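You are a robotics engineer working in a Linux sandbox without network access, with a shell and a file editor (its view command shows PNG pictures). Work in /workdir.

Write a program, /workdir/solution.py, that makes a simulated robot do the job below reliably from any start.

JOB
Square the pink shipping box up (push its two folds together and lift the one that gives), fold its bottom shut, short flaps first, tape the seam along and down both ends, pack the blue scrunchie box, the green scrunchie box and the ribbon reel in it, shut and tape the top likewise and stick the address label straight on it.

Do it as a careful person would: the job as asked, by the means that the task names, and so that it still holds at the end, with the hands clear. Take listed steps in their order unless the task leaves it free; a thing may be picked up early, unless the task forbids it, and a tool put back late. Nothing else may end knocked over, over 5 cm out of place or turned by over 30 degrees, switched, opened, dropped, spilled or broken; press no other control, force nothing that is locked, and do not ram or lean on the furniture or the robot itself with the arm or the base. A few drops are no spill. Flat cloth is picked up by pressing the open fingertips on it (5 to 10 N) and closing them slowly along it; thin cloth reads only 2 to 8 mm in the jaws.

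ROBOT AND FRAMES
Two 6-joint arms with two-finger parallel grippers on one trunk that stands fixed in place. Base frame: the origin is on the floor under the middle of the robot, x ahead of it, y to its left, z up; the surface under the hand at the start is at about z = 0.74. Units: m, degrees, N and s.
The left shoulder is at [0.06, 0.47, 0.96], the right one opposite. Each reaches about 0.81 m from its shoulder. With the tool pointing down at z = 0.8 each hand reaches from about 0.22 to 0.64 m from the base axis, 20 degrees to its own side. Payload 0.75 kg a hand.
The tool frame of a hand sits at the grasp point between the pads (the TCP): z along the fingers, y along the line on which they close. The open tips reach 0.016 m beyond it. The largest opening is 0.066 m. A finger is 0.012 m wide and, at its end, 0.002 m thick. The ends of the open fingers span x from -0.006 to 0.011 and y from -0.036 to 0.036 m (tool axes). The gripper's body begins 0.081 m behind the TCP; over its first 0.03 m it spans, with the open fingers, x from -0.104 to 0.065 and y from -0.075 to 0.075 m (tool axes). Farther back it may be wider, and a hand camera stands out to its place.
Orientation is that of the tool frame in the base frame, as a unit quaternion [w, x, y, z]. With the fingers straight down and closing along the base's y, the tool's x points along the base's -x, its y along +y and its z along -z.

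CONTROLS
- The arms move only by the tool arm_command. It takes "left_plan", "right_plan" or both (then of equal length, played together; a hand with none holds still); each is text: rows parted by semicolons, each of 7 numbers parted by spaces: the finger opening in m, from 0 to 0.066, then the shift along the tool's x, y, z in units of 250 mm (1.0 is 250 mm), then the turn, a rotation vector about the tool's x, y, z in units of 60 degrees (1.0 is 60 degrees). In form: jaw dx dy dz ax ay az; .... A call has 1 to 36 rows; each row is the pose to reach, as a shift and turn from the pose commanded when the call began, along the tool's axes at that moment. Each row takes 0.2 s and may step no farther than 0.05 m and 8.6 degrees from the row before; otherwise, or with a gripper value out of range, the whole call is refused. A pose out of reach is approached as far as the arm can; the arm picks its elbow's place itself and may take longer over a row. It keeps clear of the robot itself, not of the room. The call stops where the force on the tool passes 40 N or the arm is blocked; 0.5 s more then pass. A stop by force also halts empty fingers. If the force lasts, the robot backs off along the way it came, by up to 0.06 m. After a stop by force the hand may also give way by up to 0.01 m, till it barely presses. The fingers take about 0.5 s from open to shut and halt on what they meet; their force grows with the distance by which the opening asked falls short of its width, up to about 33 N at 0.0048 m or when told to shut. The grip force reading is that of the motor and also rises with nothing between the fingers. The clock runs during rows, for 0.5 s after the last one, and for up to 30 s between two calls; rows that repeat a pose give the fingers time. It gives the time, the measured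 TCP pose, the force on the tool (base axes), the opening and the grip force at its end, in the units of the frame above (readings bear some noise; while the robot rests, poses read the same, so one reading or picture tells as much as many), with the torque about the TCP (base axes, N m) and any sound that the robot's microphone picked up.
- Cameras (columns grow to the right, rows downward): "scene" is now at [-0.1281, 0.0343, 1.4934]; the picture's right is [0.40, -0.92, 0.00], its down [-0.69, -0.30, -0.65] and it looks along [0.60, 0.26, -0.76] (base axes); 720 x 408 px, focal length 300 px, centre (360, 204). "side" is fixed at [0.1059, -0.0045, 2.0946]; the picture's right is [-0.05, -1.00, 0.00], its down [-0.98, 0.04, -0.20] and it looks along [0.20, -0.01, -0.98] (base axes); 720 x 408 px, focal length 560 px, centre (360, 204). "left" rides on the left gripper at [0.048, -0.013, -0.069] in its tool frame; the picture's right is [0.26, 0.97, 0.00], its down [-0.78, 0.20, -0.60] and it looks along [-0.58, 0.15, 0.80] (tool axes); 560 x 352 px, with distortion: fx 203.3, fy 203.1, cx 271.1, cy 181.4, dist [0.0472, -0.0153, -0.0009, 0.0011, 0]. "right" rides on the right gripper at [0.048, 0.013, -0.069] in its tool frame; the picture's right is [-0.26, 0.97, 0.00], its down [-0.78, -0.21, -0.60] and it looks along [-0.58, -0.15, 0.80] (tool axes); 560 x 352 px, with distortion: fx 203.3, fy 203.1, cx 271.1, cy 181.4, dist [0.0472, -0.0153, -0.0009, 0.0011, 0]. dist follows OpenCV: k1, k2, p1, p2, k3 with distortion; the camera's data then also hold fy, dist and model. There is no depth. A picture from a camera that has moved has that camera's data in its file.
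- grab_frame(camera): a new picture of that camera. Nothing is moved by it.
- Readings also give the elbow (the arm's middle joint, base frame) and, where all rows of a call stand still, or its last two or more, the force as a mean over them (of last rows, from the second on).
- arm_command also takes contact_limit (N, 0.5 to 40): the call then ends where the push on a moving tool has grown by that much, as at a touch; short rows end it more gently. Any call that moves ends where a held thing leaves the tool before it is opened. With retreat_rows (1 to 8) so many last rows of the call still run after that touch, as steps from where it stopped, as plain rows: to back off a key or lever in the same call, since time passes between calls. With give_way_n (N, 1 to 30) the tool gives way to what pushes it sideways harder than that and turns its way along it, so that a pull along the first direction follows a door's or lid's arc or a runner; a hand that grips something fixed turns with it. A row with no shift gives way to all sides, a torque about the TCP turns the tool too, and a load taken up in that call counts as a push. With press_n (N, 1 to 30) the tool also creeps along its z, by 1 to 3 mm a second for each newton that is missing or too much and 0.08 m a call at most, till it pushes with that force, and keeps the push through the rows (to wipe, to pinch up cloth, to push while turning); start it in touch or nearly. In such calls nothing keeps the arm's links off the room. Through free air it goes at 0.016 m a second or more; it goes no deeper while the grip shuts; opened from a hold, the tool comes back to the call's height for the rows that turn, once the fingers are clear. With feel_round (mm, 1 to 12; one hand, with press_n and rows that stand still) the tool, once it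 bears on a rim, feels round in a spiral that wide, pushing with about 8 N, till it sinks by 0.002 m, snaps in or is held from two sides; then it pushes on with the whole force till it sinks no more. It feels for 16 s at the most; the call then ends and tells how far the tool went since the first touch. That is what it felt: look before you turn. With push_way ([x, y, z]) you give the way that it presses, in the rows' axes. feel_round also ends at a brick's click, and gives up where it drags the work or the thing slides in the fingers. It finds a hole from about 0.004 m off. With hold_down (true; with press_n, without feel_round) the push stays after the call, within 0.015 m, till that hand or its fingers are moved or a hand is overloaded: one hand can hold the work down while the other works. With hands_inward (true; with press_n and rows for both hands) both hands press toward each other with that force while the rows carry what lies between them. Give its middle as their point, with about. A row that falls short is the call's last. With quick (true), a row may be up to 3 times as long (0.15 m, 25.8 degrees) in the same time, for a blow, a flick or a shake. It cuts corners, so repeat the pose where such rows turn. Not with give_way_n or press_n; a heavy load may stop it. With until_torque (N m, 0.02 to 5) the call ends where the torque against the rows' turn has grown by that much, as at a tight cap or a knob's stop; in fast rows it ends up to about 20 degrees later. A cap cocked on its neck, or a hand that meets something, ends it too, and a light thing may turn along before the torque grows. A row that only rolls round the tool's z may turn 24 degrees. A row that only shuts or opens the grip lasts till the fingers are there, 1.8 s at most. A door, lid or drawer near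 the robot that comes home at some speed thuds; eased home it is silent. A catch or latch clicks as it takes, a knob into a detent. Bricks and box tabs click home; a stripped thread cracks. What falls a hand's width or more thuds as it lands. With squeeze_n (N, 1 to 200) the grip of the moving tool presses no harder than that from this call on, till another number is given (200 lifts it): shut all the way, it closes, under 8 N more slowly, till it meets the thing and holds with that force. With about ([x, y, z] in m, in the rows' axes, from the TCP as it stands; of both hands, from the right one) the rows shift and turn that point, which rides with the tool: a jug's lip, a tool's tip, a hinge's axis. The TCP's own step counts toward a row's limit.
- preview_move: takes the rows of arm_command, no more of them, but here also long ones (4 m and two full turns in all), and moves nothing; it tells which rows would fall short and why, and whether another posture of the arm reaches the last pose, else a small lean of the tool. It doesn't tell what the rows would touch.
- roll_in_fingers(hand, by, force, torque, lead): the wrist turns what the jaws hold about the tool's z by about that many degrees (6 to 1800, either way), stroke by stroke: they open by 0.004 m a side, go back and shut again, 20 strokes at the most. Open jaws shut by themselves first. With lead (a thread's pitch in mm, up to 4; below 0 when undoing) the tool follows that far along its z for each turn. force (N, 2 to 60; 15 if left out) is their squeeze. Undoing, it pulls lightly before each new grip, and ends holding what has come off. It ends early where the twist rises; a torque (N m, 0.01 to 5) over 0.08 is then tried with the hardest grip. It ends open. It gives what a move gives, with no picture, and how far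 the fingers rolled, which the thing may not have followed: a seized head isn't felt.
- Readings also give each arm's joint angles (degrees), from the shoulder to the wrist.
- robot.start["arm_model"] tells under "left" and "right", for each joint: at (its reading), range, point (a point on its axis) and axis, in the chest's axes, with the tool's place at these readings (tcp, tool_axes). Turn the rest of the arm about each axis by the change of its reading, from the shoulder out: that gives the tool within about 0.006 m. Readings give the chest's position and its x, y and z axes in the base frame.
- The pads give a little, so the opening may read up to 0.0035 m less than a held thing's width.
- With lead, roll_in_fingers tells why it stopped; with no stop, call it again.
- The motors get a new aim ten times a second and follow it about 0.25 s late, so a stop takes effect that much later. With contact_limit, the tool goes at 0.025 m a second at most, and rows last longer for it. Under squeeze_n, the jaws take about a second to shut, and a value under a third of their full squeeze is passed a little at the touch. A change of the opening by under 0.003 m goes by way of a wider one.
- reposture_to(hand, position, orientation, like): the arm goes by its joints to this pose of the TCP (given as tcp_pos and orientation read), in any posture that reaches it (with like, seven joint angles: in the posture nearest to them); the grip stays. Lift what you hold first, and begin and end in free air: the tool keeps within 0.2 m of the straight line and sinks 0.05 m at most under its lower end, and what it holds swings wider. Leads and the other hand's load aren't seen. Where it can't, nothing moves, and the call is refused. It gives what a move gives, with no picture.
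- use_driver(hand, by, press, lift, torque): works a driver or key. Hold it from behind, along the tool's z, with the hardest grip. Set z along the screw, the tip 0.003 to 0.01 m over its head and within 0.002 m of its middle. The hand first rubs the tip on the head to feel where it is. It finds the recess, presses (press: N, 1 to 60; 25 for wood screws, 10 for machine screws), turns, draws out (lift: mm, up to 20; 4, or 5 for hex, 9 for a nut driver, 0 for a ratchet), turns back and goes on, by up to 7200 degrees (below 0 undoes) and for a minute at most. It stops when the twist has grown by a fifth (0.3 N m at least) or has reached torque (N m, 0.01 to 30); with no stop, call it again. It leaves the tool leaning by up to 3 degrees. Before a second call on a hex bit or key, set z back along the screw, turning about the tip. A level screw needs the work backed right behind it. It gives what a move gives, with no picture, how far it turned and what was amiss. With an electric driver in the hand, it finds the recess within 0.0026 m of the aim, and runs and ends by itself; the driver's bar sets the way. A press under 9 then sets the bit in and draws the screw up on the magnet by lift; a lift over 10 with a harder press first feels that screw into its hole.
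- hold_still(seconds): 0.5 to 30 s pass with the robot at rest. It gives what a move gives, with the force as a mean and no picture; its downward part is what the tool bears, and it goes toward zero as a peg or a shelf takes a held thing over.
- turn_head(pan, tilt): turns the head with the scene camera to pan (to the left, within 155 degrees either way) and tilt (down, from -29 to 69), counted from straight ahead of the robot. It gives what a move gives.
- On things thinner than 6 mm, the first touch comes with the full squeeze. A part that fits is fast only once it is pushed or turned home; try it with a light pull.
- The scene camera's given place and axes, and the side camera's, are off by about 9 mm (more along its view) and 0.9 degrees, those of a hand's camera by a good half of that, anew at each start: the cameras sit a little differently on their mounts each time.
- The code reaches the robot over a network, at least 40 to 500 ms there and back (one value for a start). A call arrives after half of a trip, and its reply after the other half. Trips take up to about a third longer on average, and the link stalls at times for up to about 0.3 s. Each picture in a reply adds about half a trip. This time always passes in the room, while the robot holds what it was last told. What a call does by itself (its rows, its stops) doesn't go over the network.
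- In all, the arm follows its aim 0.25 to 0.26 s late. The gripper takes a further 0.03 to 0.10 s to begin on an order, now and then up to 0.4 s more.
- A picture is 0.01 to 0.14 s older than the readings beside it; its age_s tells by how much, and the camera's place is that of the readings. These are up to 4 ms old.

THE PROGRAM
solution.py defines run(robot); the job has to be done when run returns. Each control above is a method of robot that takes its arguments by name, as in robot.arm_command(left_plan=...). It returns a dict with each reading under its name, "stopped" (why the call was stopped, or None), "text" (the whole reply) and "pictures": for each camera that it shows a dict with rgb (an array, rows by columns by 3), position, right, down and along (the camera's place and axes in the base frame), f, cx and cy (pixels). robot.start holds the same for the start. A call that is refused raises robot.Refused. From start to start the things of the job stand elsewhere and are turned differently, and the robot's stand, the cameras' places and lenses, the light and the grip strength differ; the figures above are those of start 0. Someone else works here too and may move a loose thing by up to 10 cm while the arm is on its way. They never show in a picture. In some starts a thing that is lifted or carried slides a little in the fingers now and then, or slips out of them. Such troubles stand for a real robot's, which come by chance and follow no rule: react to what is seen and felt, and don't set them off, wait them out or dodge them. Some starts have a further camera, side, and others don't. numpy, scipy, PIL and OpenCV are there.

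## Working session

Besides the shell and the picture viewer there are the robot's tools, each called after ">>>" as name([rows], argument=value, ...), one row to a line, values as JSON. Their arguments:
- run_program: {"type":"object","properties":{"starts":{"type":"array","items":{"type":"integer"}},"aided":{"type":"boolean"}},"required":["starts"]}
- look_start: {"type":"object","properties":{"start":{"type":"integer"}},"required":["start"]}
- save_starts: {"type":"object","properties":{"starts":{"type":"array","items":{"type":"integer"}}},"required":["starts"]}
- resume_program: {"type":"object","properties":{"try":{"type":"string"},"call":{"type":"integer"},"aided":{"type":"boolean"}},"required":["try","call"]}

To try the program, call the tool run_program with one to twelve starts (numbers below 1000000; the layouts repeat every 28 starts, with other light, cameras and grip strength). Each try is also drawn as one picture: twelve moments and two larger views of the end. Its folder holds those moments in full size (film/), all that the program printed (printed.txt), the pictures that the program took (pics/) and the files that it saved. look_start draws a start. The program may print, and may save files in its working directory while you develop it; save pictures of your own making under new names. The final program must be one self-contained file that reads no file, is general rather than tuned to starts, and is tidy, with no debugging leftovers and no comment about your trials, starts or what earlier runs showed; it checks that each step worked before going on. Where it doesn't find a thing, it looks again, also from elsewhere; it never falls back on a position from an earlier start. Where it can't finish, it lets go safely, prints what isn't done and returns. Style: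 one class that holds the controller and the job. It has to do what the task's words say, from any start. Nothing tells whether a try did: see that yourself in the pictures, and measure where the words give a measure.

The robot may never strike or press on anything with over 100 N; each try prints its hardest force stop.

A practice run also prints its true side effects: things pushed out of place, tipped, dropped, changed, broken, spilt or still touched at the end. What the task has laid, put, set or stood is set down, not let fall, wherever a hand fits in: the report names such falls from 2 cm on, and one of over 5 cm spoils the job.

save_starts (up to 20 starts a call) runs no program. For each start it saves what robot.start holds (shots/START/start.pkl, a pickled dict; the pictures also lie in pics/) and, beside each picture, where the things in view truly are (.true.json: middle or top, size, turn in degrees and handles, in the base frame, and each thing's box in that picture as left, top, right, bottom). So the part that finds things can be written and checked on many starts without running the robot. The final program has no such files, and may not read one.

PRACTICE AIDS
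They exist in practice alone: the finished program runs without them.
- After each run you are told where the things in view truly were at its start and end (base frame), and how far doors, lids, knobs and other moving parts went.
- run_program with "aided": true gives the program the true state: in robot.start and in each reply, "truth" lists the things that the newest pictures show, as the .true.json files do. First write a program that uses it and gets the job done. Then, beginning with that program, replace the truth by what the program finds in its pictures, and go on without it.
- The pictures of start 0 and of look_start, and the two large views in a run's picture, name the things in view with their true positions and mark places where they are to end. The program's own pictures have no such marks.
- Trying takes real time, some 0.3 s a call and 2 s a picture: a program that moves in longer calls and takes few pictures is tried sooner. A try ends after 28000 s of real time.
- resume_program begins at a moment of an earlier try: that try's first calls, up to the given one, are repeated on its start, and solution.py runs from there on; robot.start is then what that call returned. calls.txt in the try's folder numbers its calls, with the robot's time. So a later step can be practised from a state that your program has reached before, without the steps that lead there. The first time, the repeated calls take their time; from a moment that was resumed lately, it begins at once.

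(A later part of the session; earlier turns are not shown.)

View /workdir/tmp/a.png

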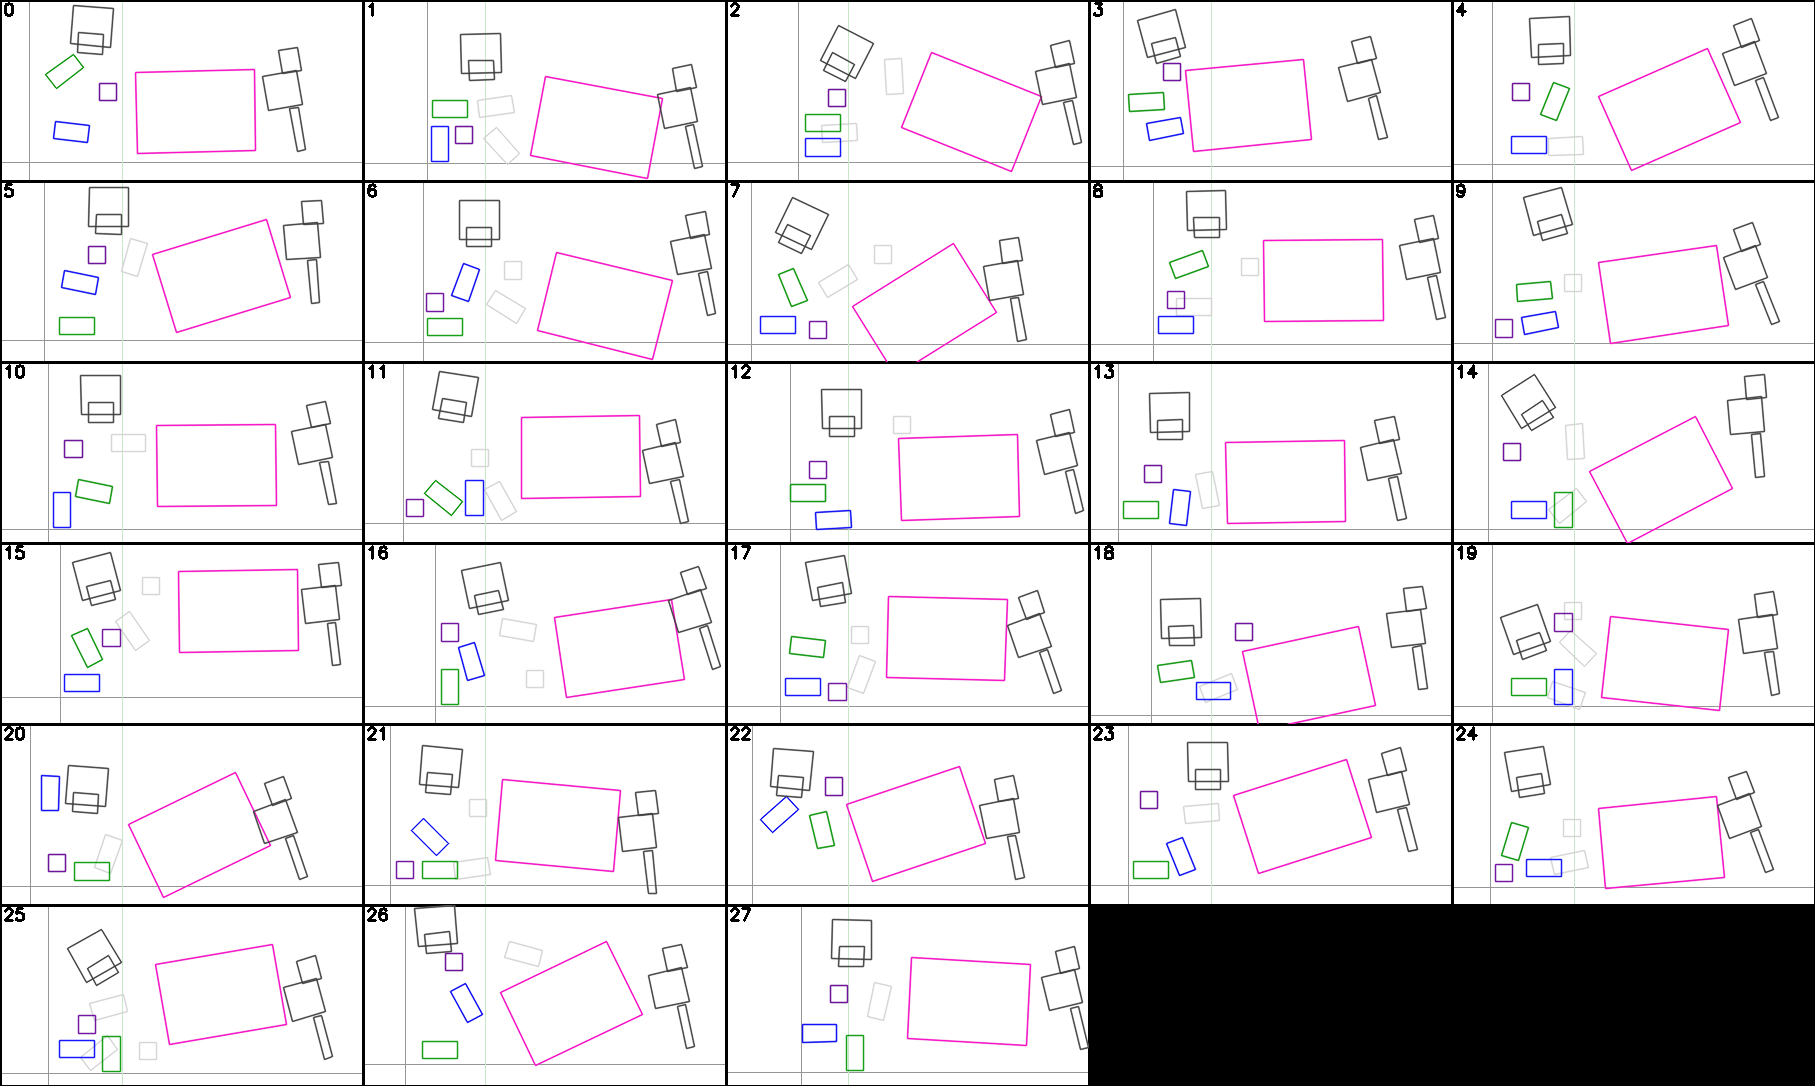

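```bash
cd /workdir; ls; cat mk.sh; wc -l dev/p*.py dev/dbg.py; cat dev/p0_head.py
```

```text
dev
last.sh
lib_view.py
mk.sh
pics
runs
shots
show.sh
solution.py
start0
tmp
#!/bin/bash
# mk.sh eN.py : development build
cd /workdir/dev; cat p0_head.py p1_see.py p2_ctl.py p3_look.py p4_job.py dbg.py "$@" > ../solution.py; python3 -c "import ast;ast.parse(open('/workdir/solution.py').read())"
  178 dev/p0_head.py
  359 dev/p1_see.py
  245 dev/p2_ctl.py
  129 dev/p3_look.py
  110 dev/p4_items.py
  157 dev/p4_job.py
   66 dev/dbg.py
 1244 total
"""Squares, tapes, packs and labels the pink shipping box."""
import re
from functools import lru_cache
from itertools import product

import cv2
import numpy as np
from scipy.ndimage import map_coordinates
from scipy.spatial.transform import Rotation

HANDS = ("left", "right")
TABLE = 0.74
UP = np.array([0.0, 0.0, 1.0])
OPEN = 0.066
TIP = np.array([0.0035, 0.0, 0.016])  # the fingers' end in the tool frame

# Arms: six joints (waist, shoulder, elbow, forearm roll, wrist pitch, wrist roll), in degrees.
SHOULDER = {"left": np.array([0.06, 0.47, 0.96]), "right": np.array([0.06, -0.47, 0.96])}
MIRROR = {"left": -1, "right": 1}
JOINT_LOW = np.array([-175.0, -104, 2, -175, -105, -175])
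JOINT_HIGH = np.array([175.0, 70, 178, 175, 126, 175])
FLANGE = np.array([[0.0, 0, 1], [0, 1, 0], [-1, 0, 0]])
SAG = np.array([0, 0.2, 0.08, 0.55, 0.5, 0])  # degrees per N m
DRAG = np.array([0.2, 0.62, 0.55, 0.28, 0.34, 0.27])  # degrees by which a moving joint trails
DRAG_PER_LOAD = np.array([0, 0.08, 0, 0, 0, 0])


class Failed(Exception):
    """A step did not work."""


class Unreachable(Failed):
    """A pose lies beyond an arm's reach."""


def vec(*parts):
    return np.array(parts, float)


def unit(v):
    v = np.asarray(v, float)
    return v / np.linalg.norm(v, axis=-1, keepdims=True)


def sin(deg):
    return np.sin(np.radians(deg))


def cos(deg):
    return np.cos(np.radians(deg))


def wrap(deg, period=360):
    return (deg + period / 2) % period - period / 2


def heading(deg):
    return vec(cos(deg), sin(deg), 0)


def bearing(v):
    return float(np.degrees(np.arctan2(v[1], v[0])))


def rx(deg):
    return np.array([[1, 0, 0], [0, cos(deg), -sin(deg)], [0, sin(deg), cos(deg)]])


def ry(deg):
    return np.array([[cos(deg), 0, sin(deg)], [0, 1, 0], [-sin(deg), 0, cos(deg)]])


def rz(deg):
    return np.array([[cos(deg), -sin(deg), 0], [sin(deg), cos(deg), 0], [0, 0, 1]])


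def turned(rotvec):
    """Rotation matrix of a rotation vector in degrees."""
    return cv2.Rodrigues(np.radians(np.asarray(rotvec, float)))[0]


def turn_of(matrix):
    """Rotation vector, in degrees, of a rotation matrix."""
    return Rotation.from_matrix(matrix).as_rotvec(degrees=True)


def tool(z, x=None, y=None):
    """Tool axes with the fingers along z and the x or the y axis as near as may be to the one given."""
    z = unit(z)
    if x is None:
        x = np.cross(y, z)
    x = unit(x - z * (z @ x))
    return np.column_stack([x, np.cross(z, x), z])


def blend(a, b, t):
    """The pose a fraction t of the way from pose a to pose b."""
    return a[0] + t * (b[0] - a[0]), a[1] @ turned(t * turn_of(a[1].T @ b[1]))


def links(hand, q):
    """Tool position and axes, elbow, wrist and joint axes of an arm."""
    side = MIRROR[hand]
    waist = rz(side * q[0])
    elbow = SHOULDER[hand] + waist @ ry(q[1]) @ vec(0.06, 0, 0.3)
    forearm = waist @ ry(q[1] + q[2] - 90)
    wrist = elbow + 0.3 * forearm[:, 0]
    pitched = forearm @ rx(side * q[3]) @ ry(q[4])
    axes = [side * UP, waist[:, 1], waist[:, 1], side * forearm[:, 0], pitched[:, 1], side * pitched[:, 0]]
    return wrist + 0.2 * pitched[:, 0], pitched @ rx(side * q[5]) @ FLANGE, elbow, wrist, np.array(axes)


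def forward(hand, q):
    return links(hand, q)[:2]


def inverse(hand, p, R, like=None):
    """Joint angles for a tool pose (the solution nearest to like), or None beyond the arm's reach."""
    side, upper, fore = MIRROR[hand], np.hypot(0.06, 0.3), 0.3
    w = p - 0.2 * R[:, 2] - SHOULDER[hand]
    d = np.linalg.norm(w)
    if not 0.05 < d < upper + fore - 2e-4:
        return None
    rise = np.degrees(np.arcsin(w[2] / d))
    q2 = 78.69 - rise - np.degrees(np.arccos((upper**2 + d * d - fore**2) / (2 * upper * d)))
    pitch = np.degrees(np.arccos((fore**2 + d * d - upper**2) / (2 * fore * d))) - rise
    m = (rz(bearing(w)) @ ry(pitch)).T @ R @ FLANGE.T
    q4, q6 = side * bearing((-m[2, 0], m[1, 0])), side * bearing((m[0, 2], m[0, 1]))
    q = vec(side * bearing(w), q2, pitch - q2 + 90, q4, np.degrees(np.arccos(np.clip(m[0, 0], -1, 1))), q6)
    if like is None:
        return q
    flipped = vec(*q[:3], wrap(q4 + 180), -q[4], wrap(q6 + 180))
    return min(q, flipped, key=lambda option: np.linalg.norm(option - like))


def within_limits(q, margin=0):
    return bool(np.all((q >= JOINT_LOW + margin) & (q <= JOINT_HIGH - margin)))


@lru_cache(maxsize=None)
def hand_points(hand, jaw):
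    """Points on the hand's surface, in the tool frame."""
    def grid(x, y, z, *counts):
        return [*product(*(np.linspace(*span, count) for span, count in zip((x, y, z), counts)))]

    sections = ((0.016, -0.002, 0.009, 0.002), (0.0, -0.007, 0.013, 0.008), (-0.02, -0.016, 0.019, 0.017),
                (-0.045, -0.033, 0.027, 0.026), (-0.07, -0.025, 0.025, 0.026))
    fingers = [(x, side * (jaw / 2 + y), z) for side in (-1, 1) for z, x0, x1, thick in sections for x in (x0, x1) for y in (0, thick)]
    camera = 0.013 * MIRROR[hand]
    return np.array(fingers + grid((-0.025, 0.022), (-0.075, 0.075), (-0.104, -0.081), 2, 7, 2)
                    + grid((-0.04, 0.025), (-0.028, 0.028), (-0.23, -0.104), 2, 2, 5)
                    + grid((-0.112, -0.05), (-0.022, 0.022), (-0.14, -0.095), 3, 2, 2)
                    + grid((0.035, 0.065), (camera - 0.012, camera + 0.012), (-0.09, -0.069), 2, 2, 2))


def gap_to(wall, points):
    """Distances of points from an upright block given as x, y, yaw, length, width and top; below 0 inside it."""
    x, y, yaw, length, width, top = wall
    beyond = np.abs((points - vec(x, y, 0)) @ rz(yaw)) - vec(length / 2, width / 2, top)
    return np.linalg.norm(np.maximum(beyond, 0), axis=-1) + np.minimum(beyond.max(-1), 0)


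def joint_loads(hand, q, carried=None):
    """Torque of gravity on each joint; carried begins with a held thing's mass and its middle in the tool frame."""
    p, R, elbow, wrist, axes = links(hand, q)
    shoulder = SHOULDER[hand]
    masses = [(0.79, shoulder + 0.65 * (elbow - shoulder), 1), (0.73, elbow + 0.63 * (wrist - elbow), 2),
              (0.8, wrist + R @ vec(-0.005, 0, 0.08), 5)]
    if carried:
        masses.append((carried[0], p + R @ carried[1], 5))
    pivots = np.array([shoulder, shoulder, elbow, wrist, wrist, wrist])
    loads = np.zeros(6)
    for mass, middle, last in masses:
        arm = middle - pivots
        loads[:last + 1] += (9.81 * mass * (arm[:, 0] * axes[:, 1] - arm[:, 1] * axes[:, 0]))[:last + 1]
    return loads
```

```bash
cd /workdir; cat dev/p1_see.py
```

```text
# ---------------------------------------------------------------------- shapes

LONG, SHORT, CARD, FLAP = 0.21, 0.15, 0.0035, 0.075
CORNERS = np.array([[i, j, k] for i in (0, 1) for j in (0, 1) for k in (0, 1)], float)


def block(origin, *edges):
    return origin + CORNERS @ np.array(edges)


def brick(x, y, yaw, length, width, height, foot=TABLE):
    u, v = length * heading(yaw), width * heading(yaw + 90)
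    return block(vec(x, y, foot) - u / 2 - v / 2, u, v, height * UP)


def drum(x, y, radius, height, foot=TABLE):
    ring = np.array([vec(x, y, foot) + radius * heading(angle) for angle in range(0, 360, 15)])
    return np.vstack([ring, ring + height * UP])


def carton(front, e, inward, skew, bottom=(0, 0, 0, 0), top=(0, 0, 0, 0)):
    """The plates of the box. front is the middle of the front wall's inner face, e runs along that wall,
    skew is the angle between the walls; the flaps' angles go front, right, back, left."""
    axis = -np.cross(e, inward)
    side = SHORT * (cos(skew) * e + sin(skew) * inward)
    corners = [front - LONG / 2 * e, front + LONG / 2 * e, front + LONG / 2 * e + side, front - LONG / 2 * e + side]
    plates = []
    for k, start in enumerate(corners):
        run = corners[(k + 1) % 4] - start
        along = unit(run)
        out = np.cross(axis, along)
        half = 0.0445 if k % 2 else 0.048
        plates.append(block(start - half * axis, run, 2 * half * axis, CARD * out))
        for way, angle in ((-axis, bottom[k]), (axis, top[k])):
            plates.append(block(start + half * way + 0.003 * along, run - 0.006 * along,
                                FLAP * (cos(angle) * way - sin(angle) * out), CARD * (sin(angle) * way + cos(angle) * out)))
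    return plates


def flat_top(x, y, yaw):
    """The upper layer of the flat box whose middle lies here: the lower one is too dark to count."""
    e, n = heading(yaw), heading(yaw + 90)
    left, crease, right = (vec(x, y, z) + s * e for s, z in ((-0.18, 0.7458), (-0.03, 0.7522), (0.18, 0.7522)))
    return [block(a + inset * e - half * n, b - a - 2 * inset * e, 2 * half * n, -0.002 * UP)
            for a, b, wall, flaps in ((left, crease, 0.0445, 0.1208), (crease, right, 0.048, 0.123))
            for inset, half in ((0, wall), (0.0035, flaps))]


def lying_carton(place):
    """The opened box on its front wall, whose middle, yaw and skew are given."""
    return carton(vec(*place[:2], TABLE + CARD), heading(place[2]), UP, place[3])


def standing_carton(place, upright, flaps=(0, 0, 0, 0)):
    """The box with this middle, yaw and skew, upright on its shut bottom or upside down on its open top;
    flaps are the angles of the upper ones: near, right, far and left."""
    e, n = heading(place[2]), heading(place[2] + 90)
    inward = -n if upright else n
    front = vec(*place[:2], 0.7905 if upright else 0.863) - SHORT / 2 * (cos(place[3]) * e + sin(place[3]) * inward)
    if upright:
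        return carton(front, e, inward, place[3], (90,) * 4, np.array(flaps)[[2, 1, 0, 3]])
    return carton(front, e, inward, place[3], flaps)


def footprint(name, place):
    """Upright blocks (see gap_to) that enclose a thing."""
    parts = {"flat box": [(0, 0, 0.36, 0.246, 0.753)], "reel": [(0, 0, 0.052, 0.052, 0.767)],
             "label": [(0.052, 0, 0.118, 0.12, 0.816), (0, 0, 0.06, 0.076, 0.817)],
             "gun": [(0.035, 0.008, 0.104, 0.104, 0.798), (-0.089, -0.017, 0.13, 0.026, 0.783), (0.12, -0.03, 0.07, 0.06, 0.798)]}
    return [(*(place[:2] + (rz(place[2]) @ vec(u, v, 0))[:2]), place[2], length, width, top)
            for u, v, length, width, top in parts.get(name, [(0, 0, 0.105, 0.052, 0.774)])]


def fingertips(p, R):
    """The ends of the open fingers of a tool in this pose."""
    return [p + np.array([(x, side * (0.0325 + y), 0.016 - d) for d in (0, 0.028)
                          for x in (-0.0013 - 0.2 * d, 0.0085 + 0.24 * d) for y in (0, 0.0017 + 0.34 * d)]) @ R.T
            for side in (-1, 1)]


def scrunchie_box(place):
    return [brick(*place[:3], 0.105, 0.052, 0.034)]


def ribbon(place):
    return [drum(*place[:2], 0.0245, 0.025, TABLE + 0.002)]


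def label(place):
    return [brick(*place[:3], 0.06, 0.076, 0.0003, 0.8157)]


def gun_handle(place):
    x, y, _ = vec(*place[:2], 0) - 0.089 * heading(place[2]) - 0.017 * heading(place[2] + 90)
    return [brick(x, y, place[2], 0.128, 0.021, 0.023, 0.7575)]


def gun_roll(place):
    x, y, _ = vec(*place[:2], 0) + 0.035 * heading(place[2]) + 0.008 * heading(place[2] + 90)
    return [drum(x, y, 0.0535, 0.048, 0.745)]


# ---------------------------------------------------------------------- pictures


def ramp(x, low, high):
    return np.clip((x - low) / (high - low), 0, 1)


def pink(r, b, light):
    return ramp(r, 0.17, 0.3) * ramp(r, 0.95, 0.8) * ramp(b, -0.17, -0.07) * ramp(b, 0.45, 0.33) * ramp(light, 0.1, 0.2)


def blue(r, b, light):
    return ramp(r, -0.3, -0.55) * ramp(b, -0.05, 0.08) * ramp(light, 0.08, 0.16)


def green(r, b, light):
    return ramp(r + b, -0.25, -0.42) * ramp(r, -0.04, -0.12) * ramp(b, -0.08, -0.17) * ramp(light, 0.12, 0.22)


def purple(r, b, light):
    return ramp(b, 0.2, 0.4) * ramp(r, 0.05, 0.2) * ramp(b - r, -0.05, 0.08) * ramp(light, 0.1, 0.18)


def red(r, b, light):
    return ramp(r, 0.7, 0.95) * ramp(b, -0.45, -0.3) * ramp(b, 0.45, 0.3) * ramp(light, 0.06, 0.12)


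def amber(r, b, light):
    return ramp(r, 0.15, 0.3) * ramp(b, -0.35, -0.6) * ramp(light, 0.08, 0.16)


def white(r, b, light):
    return ramp(light, 0.55, 0.8) * ramp(np.hypot(r, b), 0.25, 0.15)


def dark(r, b, light):
    return ramp(light, 0.5, 0.35) * ramp(r, 0.25, 0.1)


class View:
    """A picture with its camera; colours are counted against that of the table."""

    def __init__(self, name, picture, joints=None):
        self.name, self.joints = name, joints
        self.rgb = cv2.GaussianBlur(picture["rgb"].astype(np.float32), (0, 0), 0.6)
        self.given = vec(*picture["position"]), np.column_stack([picture[k] for k in ("right", "down", "along")])
        self.position, self.axes = self.given
        self.focal = vec(picture["f"], picture.get("fy", picture["f"]))
        self.centre = vec(picture["cx"], picture["cy"]) - 0.5
        self.dist = picture.get("dist", np.zeros(5))
        self.grey = np.full(3, 160.0)

    def correct(self, error):
        """Sets the camera's true place: error holds a hand's joint offsets, then the mount's shift (mm) and turn."""
        position, axes = self.given
        if self.joints is None:
            self.position, self.axes = position + axes @ error[:3] / 1000, axes @ turned(error[3:])
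            return
        p, R = forward(self.name, self.joints)
        true_p, true_R = forward(self.name, self.joints + error[:6])
        self.position = true_p + true_R @ (R.T @ (position - p) + error[6:9] / 1000)
        self.axes = true_R @ turned(error[9:]) @ R.T @ axes

    def bend(self, x, y):
        k1, k2, p1, p2, k3 = self.dist
        r2 = np.minimum(x * x + y * y, 3.5)
        return 1 + r2 * (k1 + r2 * (k2 + r2 * k3)), 2 * p1 * x * y + p2 * (r2 + 2 * x * x), p1 * (r2 + 2 * y * y) + 2 * p2 * x * y

    def project(self, points):
        x, y, z = np.moveaxis((points - self.position) @ self.axes, -1, 0)
        x, y = x / np.maximum(z, 1e-4), y / np.maximum(z, 1e-4)
        scale, dx, dy = self.bend(x, y)
        return self.centre + self.focal * np.stack([x * scale + dx, y * scale + dy], -1)

    def rays(self, pixels):
        x0, y0 = x, y = np.moveaxis((pixels - self.centre) / self.focal, -1, 0)
        for _ in range(6):
            scale, dx, dy = self.bend(x, y)
            x, y = (x0 - dx) / scale, (y0 - dy) / scale
        return unit(np.stack([x, y, np.ones_like(x)], -1) @ self.axes.T)

    def shows(self, pixels, margin=1):
        return np.all((pixels >= margin) & (pixels <= vec(*self.rgb.shape[1::-1]) - 1 - margin), axis=-1)

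    def colours(self, pixels):
        """Colours at these pixels; black beyond the picture."""
        at = np.moveaxis(pixels, -1, 0)[::-1]
        found = np.stack([map_coordinates(self.rgb[..., k], at, order=1, mode="nearest") for k in range(3)], -1)
        return found * self.shows(pixels)[..., None] / self.grey

    def share(self, hue, points):
        """How much each of these points of the room looks like the hue, 0 to 1."""
        return like(hue, self.colours(self.project(points)))

    def search(self, layers, region, yaws):
        """The place and yaw within region (x from, x to, y from, y to) where a pattern fits best, and how well.
        Each layer is a hue, a height, and a function that weighs the places along and across the pattern."""
        step, half = 0.004, 55
        xs, ys = (np.arange(low - half * step, high + half * step, step) for low, high in (region[:2], region[2:]))
        grid = np.stack(np.meshgrid(xs, ys, 0, indexing="ij"), -1)[:, :, 0]
        shares = [self.share(hue, grid + level * UP).astype(np.float32) for hue, level, _ in layers]
        around = step * np.stack(np.meshgrid(*[np.arange(-half, half + 1)] * 2, 0, indexing="ij"), -1)[:, :, 0]
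        best = (-1.0, None)
        for yaw in yaws:
            score = 0
            for share, (_, _, pattern) in zip(shares, layers):
                weights = pattern(around @ heading(yaw), around @ heading(yaw + 90))
                score = score + cv2.filter2D(share, -1, weights.astype(np.float32))[half:-half, half:-half]
            i, j = np.unravel_index(np.argmax(score), score.shape)
            if score[i, j] > best[0]:
                best = float(score[i, j]), vec(xs[i + half], ys[j + half], yaw)
        return best[1], best[0] / len(layers)

    def table_edges(self):
        """The x of the table's near edge, or of where the robot hides it, and the y of its left edge."""
        xs, ys = np.arange(0.16, 0.47, 0.004), np.arange(0.08, 0.42, 0.004)
        colours = self.colours(self.project(np.stack(np.meshgrid(xs, ys, TABLE, indexing="ij"), -1)[:, :, 0]))
        bare = like(lambda r, b, light: (np.hypot(r, b) < 0.13) & (light > 0.42), colours)
        left = ys[np.flatnonzero(bare.mean(0) > 0.15).max(initial=0)]
        return xs[np.argmax(bare[:, ys <= left].mean(1) > 0.2)], left

    def table_grey(self):
        """The colour of the bare table in this picture."""
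        spots = np.stack(np.meshgrid(np.arange(0.26, 0.6, 0.008), np.arange(-0.5, 0.3, 0.008), TABLE), -1).reshape(-1, 3)
        found = self.colours(self.project(spots)) * self.grey + 4
        found = found[found.min(1) > 0.6 * np.percentile(found.min(1), 95)]
        tints = np.log(found[:, [0, 2]] / found[:, 1:2])
        middle = np.zeros(2)
        for radius in (0.22, 0.15, 0.1, 0.06):
            near = np.linalg.norm(tints - middle, axis=1) < radius
            middle = np.median(tints[near], axis=0) if near.any() else middle
        return found[near] - 4

    def outline(self, solids, others=(), spacing=3.0, clear=3.5):
        """Points on the outline of convex solids against the background, each as two corners' numbers and the
        fraction between them, with its pixel and the outward direction there; others may stand in the way."""
        cones, samples, first = [], [], 0
        for number, solid in enumerate([*solids, *others]):
            rays = solid - self.position
            frame = tool(unit(rays).sum(0), x=self.axes[:, 0] + 0.37 * self.axes[:, 1])
            local = rays @ frame
            hull = cv2.convexHull((1e3 * local[:, :2] / np.maximum(local[:, 2:], 1e-4)).astype(np.float32), returnPoints=False)[:, 0]
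            a, b = hull, np.roll(hull, -1)
            walls = unit(np.cross(rays[a], rays[b]))
            cones.append(walls * np.sign(walls @ frame[:, 2])[:, None])
            if number < len(solids):
                counts = np.rint(np.linalg.norm(unit(rays[a]) - unit(rays[b]), axis=1) * self.focal[0] / spacing + 0.3)
                samples += [(first + i, first + j, (k + 0.5) / count, *wall)
                            for i, j, count, wall in zip(a, b, counts.astype(int), cones[-1]) for k in range(count)]
                first += len(solid)
        samples = np.array(samples).reshape(-1, 6)
        points = on_edges(solids, samples)
        pixels = self.project(points)
        corners = np.vstack(solids)
        run = self.project(points + 1e-4 * unit(corners[samples[:, 1].astype(int)] - corners[samples[:, 0].astype(int)])) - pixels
        outward = unit(run[:, ::-1] * (1, -1) + 1e-12)
        outward *= np.sign(((self.project(points - 1e-4 * samples[:, 3:]) - pixels) * outward).sum(1))[:, None]

        def covered(step, which):
            rays = self.rays(pixels + step * outward)
            return np.any([np.all(rays @ walls.T > 0, axis=1) for walls in which], axis=0)

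        free = self.shows(pixels, 5) & (unit(points - self.position) @ self.axes[:, 2] > 0.5)
        free &= ~covered(0.15, cones) & ~covered(clear, cones) & covered(-2.5, cones[:len(solids)])
        return samples[free, :3], pixels[free], outward[free]

    def edges(self, hue, solids, reach, others=()):
        """Looks across the solids' outline, up to reach pixels away, for where the hue ends.
        Gives the outline's points for which it is found, the pixels there, the directions, and how many were tried."""
        samples, pixels, outward = self.outline(solids, others)
        steps = np.arange(-reach - 4, reach + 4.1, 0.5)
        lines = pixels[:, None] + steps[:, None] * outward[:, None]
        colours = self.colours(lines)
        shares = like(hue, colours)
        count = len(steps) - 16
        inner = sum(shares[:, k:k + count] for k in range(2, 7)) / 5
        outer = sum(shares[:, k:k + count] for k in range(10, 15)) / 5
        score = inner - outer + 0.2 * (shares[:, 7:7 + count] - shares[:, 9:9 + count])
        best = np.argmax(score - 0.15 * np.abs(steps[8:-8]) / reach, axis=1)
        rows = np.arange(len(best))
        window = colours[rows[:, None], best[:, None] + np.arange(17)]
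        inside, outside = window[:, :4].mean(1), window[:, -4:].mean(1)
        good = (inner - outer)[rows, best] > 0.6
        good &= self.shows(lines[rows, best + 16]) & ((hue is white) | (outside.mean(1) > 0.4))
        across = inside - outside if hue in (white, dark) else np.cross(np.cross(outside, inside), outside)
        mix = ((window - outside[:, None]) * across[:, None]).sum(2) / (((inside - outside) * across).sum(1)[:, None] + 1e-9)
        shift = 0.5 * (np.clip(mix[:, 3:14], -0.2, 1.2).sum(1) - 5.5)
        found = pixels + (steps[best + 8] + shift)[:, None] * outward
        return samples[good], found[good], outward[good], len(good)


def like(hue, colours):
    c = colours + 0.025
    return hue(np.log(c[..., 0] / c[..., 1]), np.log(c[..., 2] / c[..., 1]), colours.mean(-1))


def patch(length, width, ahead=0.0, aside=0.0, inner=1.0, outer=-1.0):
    """A pattern for View.search: a rectangle, and a border of 0.02 m round it."""
    def weights(u, v):
        beyond = np.maximum(np.abs(u - ahead) - length / 2, np.abs(v - aside) - width / 2)
        inside, border = beyond < 0, (beyond > 0.003) & (beyond < 0.023)
        return inner * inside / inside.sum() + outer * border / border.sum()
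    return weights


ITEMS = ("blue box", "green box", "reel")
# For each thing: how to search for it (layers, region, yaws, least score) and the parts to fit.
THINGS = {
    "flat box": ([(pink, 0.75, patch(0.36, 0.246))], (0.22, 0.62, -0.5, 0.12), range(-140, -39, 5), 0.45,
                 [(pink, lambda place: flat_top(*place[:3]))]),
    "blue box": ([(blue, 0.764, patch(0.11, 0.06))], (0.18, 0.68, -0.4, 0.38), range(0, 180, 10), 0.3, [(blue, scrunchie_box)]),
    "green box": ([(green, 0.764, patch(0.11, 0.06))], (0.18, 0.68, -0.4, 0.38), range(0, 180, 10), 0.3, [(green, scrunchie_box)]),
    "reel": ([(purple, 0.76, patch(0.05, 0.05))], (0.18, 0.68, -0.4, 0.38), [0], 0.25, [(purple, ribbon)]),
    "gun": ([(red, 0.775, patch(0.13, 0.026, -0.089, -0.017)), (red, 0.795, patch(0.055, 0.055, 0.035, 0.008)),
             (amber, 0.793, patch(0.06, 0.06, 0.035, 0.008, -0.5, 1))], (0.28, 0.62, -0.72, -0.28), range(-30, 55, 4), 0.3,
            [(red, gun_handle), (amber, gun_roll)]),
    "label": ([(white, 0.816, patch(0.06, 0.076)), (dark, 0.816, patch(0.06, 0.076, 0, 0, 0, 1)),
               (dark, 0.815, patch(0.05, 0.1, 0.07, 0, 1, 0))], (0.3, 0.7, -0.1, 0.33), range(-50, 55, 5), 0.45, [(white, label)]),
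}


def on_edges(solids, samples):
    corners = np.vstack(solids)
    a, b = corners[samples[:, 0].astype(int)], corners[samples[:, 1].astype(int)]
    return a + samples[:, 2:3] * (b - a)


def fit(terms, guess, spread, reaches=(12, 6, 3, 2), cameras=None, others=()):
    """Moves some numbers, each within about its spread, till outlines lie on the edges in pictures.
    Each term is a view, a hue and a function that makes solids of the numbers; cameras, if given, sets the views'
    cameras from them. Gives the numbers, their uncertainty, and for each term the share of its outline that agrees."""
    guess, spread = np.asarray(guess, float), np.asarray(spread, float)
    x = np.zeros(len(guess))

    def solids(x):
        if cameras:
            cameras(guess + x * spread)
        made = {shape: shape(guess + x * spread) for shape in {term[2] for term in terms}}
        return [made[term[2]] for term in terms]

    def misses(x):
        return [((term[0].project(on_edges(shape, samples)) - found) * outward).sum(1)
                for term, shape, (samples, found, outward, _) in zip(terms, solids(x), seen)]

    for reach in reaches:
        seen = [view.edges(hue, shape, reach, others) for (view, hue, _), shape in zip(terms, solids(x))]
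        for step in range(4):
            miss = np.concatenate(misses(x))
            if step % 2 == 0:
                slope = np.column_stack([(np.concatenate(misses(x + 1e-3 * d)) - miss) / 1e-3 for d in np.eye(len(x))])
            weight = 0.25 / (max(0.6, reach / (2 + step))**2 + miss**2)
            normal = slope.T @ (slope * weight[:, None]) + np.eye(len(x))
            x = x - np.linalg.solve(normal, slope.T @ (weight * miss) + x)
    agree = np.array([(np.abs(miss) < 1.3).sum() / max(edges[3], 8) for miss, edges in zip(misses(x), seen)])
    return guess + x * spread, spread * np.sqrt(np.diag(np.linalg.inv(normal))), agree
```

```bash
cd /workdir; cat dev/p2_ctl.py
```

```text
class Packer:
    def __init__(self, robot):
        self.robot = robot
        self.last = robot.start
        self.offset = {h: np.zeros(6) for h in HANDS}  # true joint angles less the readings
        self.trim = {h: np.zeros((2, 6)) for h in HANDS}  # learnt lag of each joint, going down and up
        self.way = {h: np.zeros(6) for h in HANDS}  # which way each joint last went, -1 to 1
        self.carried = {h: None for h in HANDS}
        self.jaw = {h: OPEN for h in HANDS}
        self.joints = {h: self.read_joints(h) for h in HANDS}  # true angles aimed at
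        self.sent = {h: self.read_pose(h) for h in HANDS}  # the pose that the robot was told
        self.unsure = set(HANDS)  # hands whose told pose is not exactly known
        self.heard = []
        self.error = {"left": np.zeros(12), "right": np.zeros(12), "scene": np.zeros(6)}  # see View.correct
        self.grey = {}
        self.things = {}  # name: x, y and yaw
        self.walls = {"table": [(0.5, 0, 0, 2, 2, TABLE)], "platform": [(-0.11, 0, 0, 0.6, 2, 0.838)]}  # see gap_to
        self.edges = None  # the table's near x and left y
        self.leaflet = 0.53  # nothing tall stands nearer than this
        self.box = None  # the opened box's middle (x, y) and yaw

    # ------------------------------------------------------------------ arm control

    def read_joints(self, hand):
        """The joint angles as read; the tool's pose gives them with less noise."""
        q = np.delete(np.array(self.last[hand + "_joint angles"], float), 2)
        steady = inverse(hand, *self.read_pose(hand), q)
        return steady if steady is not None and np.abs(steady - q).max() < 0.6 else q

    def read_pose(self, hand):
        w, x, y, z = self.last[hand + "_orientation"]
        return vec(*self.last[hand + "_tcp_pos"]), Rotation.from_quat([x, y, z, w]).as_matrix()

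    def here(self, hand):
        """Where the tool truly is."""
        q = self.read_joints(hand)
        p, R = forward(hand, q + self.offset[hand])
        return p + self.read_pose(hand)[0] - forward(hand, q)[0], R

    def aim(self, hand):
        return forward(hand, self.joints[hand])

    def short(self, hand):
        """How far the tool lies off its aim: what it touches pushes it this way."""
        return self.here(hand)[0] - self.aim(hand)[0]

    def width(self, hand):
        return self.last[hand + "_gripper_width"]

    def command_for(self, hand, q, way):
        """The pose to ask for so that the soft joints come to the true angles q."""
        loads = joint_loads(hand, q, self.carried[hand])
        down, up = self.trim[hand]
        lag = SAG * loads - way * (DRAG + DRAG_PER_LOAD * np.abs(loads)) + (up + down + way * (up - down)) / 2
        asked = q - self.offset[hand] - lag
        asked[2] = max(asked[2], 14.0)
        return forward(hand, asked)

    def reach(self, hand, p, R, like=None):
        q = inverse(hand, p, R, like)
        if q is None or not within_limits(q - self.offset[hand]):
            raise Unreachable(f"the {hand} hand cannot reach {np.round(p, 3)}")
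        return q

    def play(self, tracks, **options):
        """Runs tracks (hand: list of true joint angles and opening) together. False if the robot stopped."""
        count = max(len(track) for track in tracks.values())
        state = {h: (self.sent[h], self.joints[h], self.way[h], self.jaw[h]) for h in tracks}
        rows = []
        for k in range(count):
            goal, parts = {}, 1
            for hand, track in tracks.items():
                q, jaw = track[min(k, len(track) - 1)]
                pose, before, way, _ = state[hand]
                way = np.clip(way + 6 * (q - before) / DRAG, -1, 1)
                goal[hand] = (self.command_for(hand, q, way), q, way, jaw)
                parts = max(parts, np.linalg.norm(goal[hand][0][0] - pose[0]) / 0.048,
                            np.linalg.norm(turn_of(pose[1].T @ goal[hand][0][1])) / 8.4)
            parts = int(np.ceil(parts))
            for i in range(1, parts + 1):
                rows.append({h: (blend(state[h][0], goal[h][0], i / parts), *goal[h][1:]) for h in tracks})
            state = goal
        calls = int(np.ceil(len(rows) / 36))
        for k in range(calls):
            if not self.send(rows[k * len(rows) // calls:(k + 1) * len(rows) // calls], options):
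                return False
        return True

    def send(self, rows, options):
        plans = {}
        for hand in rows[0]:
            p0, R0 = self.sent[hand]
            numbers = [(jaw, *(R0.T @ (p - p0) / 0.25), *(turn_of(R0.T @ R) / 60))
                       for (p, R), _, _, jaw in (row[hand] for row in rows)]
            plans[hand + "_plan"] = "; ".join(" ".join(f"{x:.5f}" for x in row) for row in numbers)
        self.last = self.robot.arm_command(**plans, **options)
        for hand in rows[0]:
            self.sent[hand], self.joints[hand], self.way[hand], self.jaw[hand] = rows[-1][hand]
        self.heard += re.findall(r"\w+", " ".join(re.findall(r"heard:(.*)", self.last["text"])))
        astray = [h for h in rows[0] if np.linalg.norm(self.short(h)) > 0.008 and f"{h} hand out of reach" in self.last["text"]]
        for hand in rows[0] if self.last["stopped"] else astray:
            self.joints[hand] = self.read_joints(hand) + self.offset[hand]
            self.way[hand] = np.zeros(6)
            self.sent[hand] = self.read_pose(hand)
            self.unsure.add(hand)
        return not self.last["stopped"] and not astray

    def lines(self, ways, speed, turn):
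        """Tracks for straight lines through (position, axes, opening); None or left out means unchanged."""
        now = {h: (*self.aim(h), self.jaw[h]) for h in ways}
        q = {h: self.joints[h] for h in ways}
        tracks = {h: [] for h in ways}
        for k in range(max(len(way) for way in ways.values())):
            goal, steps = {}, 1
            for hand, way in ways.items():
                given = (*(way[k] if k < len(way) else ()), None, None, None)
                goal[hand] = tuple(old if new is None else new for old, new in zip(now[hand], given))
                steps = max(steps, np.linalg.norm(goal[hand][0] - now[hand][0]) / (0.2 * speed),
                            np.linalg.norm(turn_of(now[hand][1].T @ goal[hand][1])) / (0.2 * turn))
            steps = int(np.ceil(steps - 1e-6))
            for hand in ways:
                for i in range(1, steps + 1):
                    q[hand] = self.reach(hand, *blend(now[hand], goal[hand], i / steps), q[hand])
                    tracks[hand].append((q[hand], goal[hand][2]))
            now = goal
        return tracks

    def go(self, left=None, right=None, speed=0.15, turn=36, **options):
        ways = {h: w if isinstance(w, list) else [w] for h, w in zip(HANDS, (left, right)) if w}
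        return self.play(self.lines(ways, speed, turn), **options)

    def move(self, hand, p=None, R=None, jaw=None, **options):
        return self.go(**{hand: (p, R, jaw)}, **options)

    def shift(self, hand, by, **options):
        return self.move(hand, self.aim(hand)[0] + by, **options)

    def grip(self, hand, jaw, **options):
        return self.play({hand: [(self.joints[hand], jaw)] * 2}, **options)

    def learn(self, *hands):
        """After a move through free air: takes what each joint still lags into its trim."""
        for hand in hands:
            error = np.clip(self.read_joints(hand) + self.offset[hand] - self.joints[hand], -0.6, 0.6)
            self.trim[hand][0] += 0.6 * error * (self.way[hand] < -0.9)
            self.trim[hand][1] += 0.6 * error * (self.way[hand] > 0.9)

    def wait(self, seconds):
        self.last = self.robot.hold_still(seconds=seconds)

    def jump(self, hand, q):
        """Lets the robot go to these joint angles by itself, which also makes the told pose known."""
        way = np.clip(6 * (q - self.joints[hand]) / DRAG, -1, 1)
        pose = self.command_for(hand, q, way)
        x, y, z, w = Rotation.from_matrix(pose[1]).as_quat()
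        try:
            self.last = self.robot.reposture_to(hand=hand, position=pose[0].tolist(),
                                                orientation=[float(v) for v in (w, x, y, z)],
                                                like=np.insert(q - self.offset[hand], 2, 0).tolist())
        except self.robot.Refused:
            return False
        self.sent[hand], self.joints[hand], self.way[hand] = pose, q, way
        self.unsure.discard(hand)
        return True

    # ------------------------------------------------------------------ ways through the room

    def room(self, hand, p, R, jaw=None, ignore=()):
        """How far the hand in this pose keeps from everything."""
        points = p + hand_points(hand, self.jaw[hand] if jaw is None else jaw) @ R.T
        if self.carried[hand]:
            points = np.vstack([points, p + self.carried[hand][2] @ R.T])
        x, y, z = points.T
        gaps = [gap_to(wall, points) for name, walls in self.walls.items() if name not in ignore for wall in walls]
        return float(np.min([*gaps, np.max([0.8 * (self.leaflet - x) + 0.5 * (z - TABLE), y - 0.06, z - 1.01], axis=0)]))

    def fits(self, hand, poses, raised=False, jaw=None, ignore=(), stretch=0.58):
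        """The least room along these poses; below 0 also where the arm cannot follow them with ease."""
        try:
            q, least = self.posture(hand, *poses[0][:2], raised), 1.0
            for p, R, *_ in poses:
                before, q = q, self.reach(hand, p, R, q)
                far = np.linalg.norm(p - 0.2 * R[:, 2] - SHOULDER[hand])
                if far > stretch or np.abs(q - before).max() > 100 or not within_limits(q, 7) or abs(q[4]) < 6:
                    return -1.0
                least = min(least, self.room(hand, p, R, jaw, ignore))
            return least
        except Unreachable:
            return -1.0

    def posture(self, hand, p, R, raised=False):
        """Joint angles for a pose, with the wrist bent down or raised."""
        return self.reach(hand, p, R, vec(0, 0, 0, 0, -1e6 if raised else 1e6, 0))

    def sweep(self, hand, *postures):
        """The track through these joint angles with all joints turning evenly."""
        track, start = [], self.joints[hand]
        for q in postures:
            steps = int((np.abs(q - start) / (4.5, 4.5, 4.5, 7, 7, 8)).max()) + 1
            track += [(start + (q - start) * (i + 1) / steps, self.jaw[hand]) for i in range(steps)]
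            start = q
        return track

    def route(self, hand, goal):
        """A track to the joint angles goal that keeps clear of everything, rising on the way as far as needed."""
        ends = [(*forward(hand, q), q) for q in (self.joints[hand], goal)]
        rooms = [self.room(hand, p, R) for p, R, _ in ends]
        options = []
        for rise in np.arange(0, 0.29, 0.04):
            for inward in (0, 0.5):
                level = min(p[2] for p, _, _ in ends) + rise
                over = [inverse(hand, p + max(level - p[2], 0) * (UP + inward * unit((SHOULDER[hand] - p) * (1, 1, 0))), R, q)
                        for p, R, q in ends]
                if any(q is None or not within_limits(q - self.offset[hand]) for q in over):
                    continue
                track = self.sweep(hand, *over, goal)
                spare = 1.0
                for q, _ in track:
                    p, R = forward(hand, q)
                    needed = min(0.025, *(room + 0.3 * np.linalg.norm(p - end[0]) for room, end in zip(rooms, ends)))
                    spare = min(spare, self.room(hand, p, R) - needed)
                if spare > -0.003:
                    return track
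                options.append((spare, len(options), track))
        return max(options)[2] if options else self.sweep(hand, goal)

    def travel(self, **goals):
        """Takes hands through free air to these joint angles."""
        for attempt in range(3):
            for hand in self.unsure & set(goals):
                self.jump(hand, self.read_joints(hand) + self.offset[hand] - vec(0, 1, 0, 0, 0, 0))
            self.play({hand: self.route(hand, q) for hand, q in goals.items()})
            off = {hand: np.abs(self.read_joints(hand) + self.offset[hand] - q) for hand, q in goals.items()}
            for hand in goals:
                if np.linalg.norm(self.short(hand)) < 0.01 and hand not in self.unsure and off[hand].max() > 25:
                    self.jump(hand, goals[hand])
            if all(np.linalg.norm(self.here(hand)[0] - forward(hand, q)[0]) < 0.012 for hand, q in goals.items()):
                return self.learn(*goals)
            self.unsure.update(goals)
        raise Failed("an arm does not get where it is sent")

    def park(self, *hands):
        """Takes hands out of the scene camera's view of the table."""
        self.travel(**{h: self.posture(h, vec(0.27, -0.39 * MIRROR[h] - 0.02, 1.08), tool(-UP, x=vec(-1, 0, 0))) for h in hands})
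```

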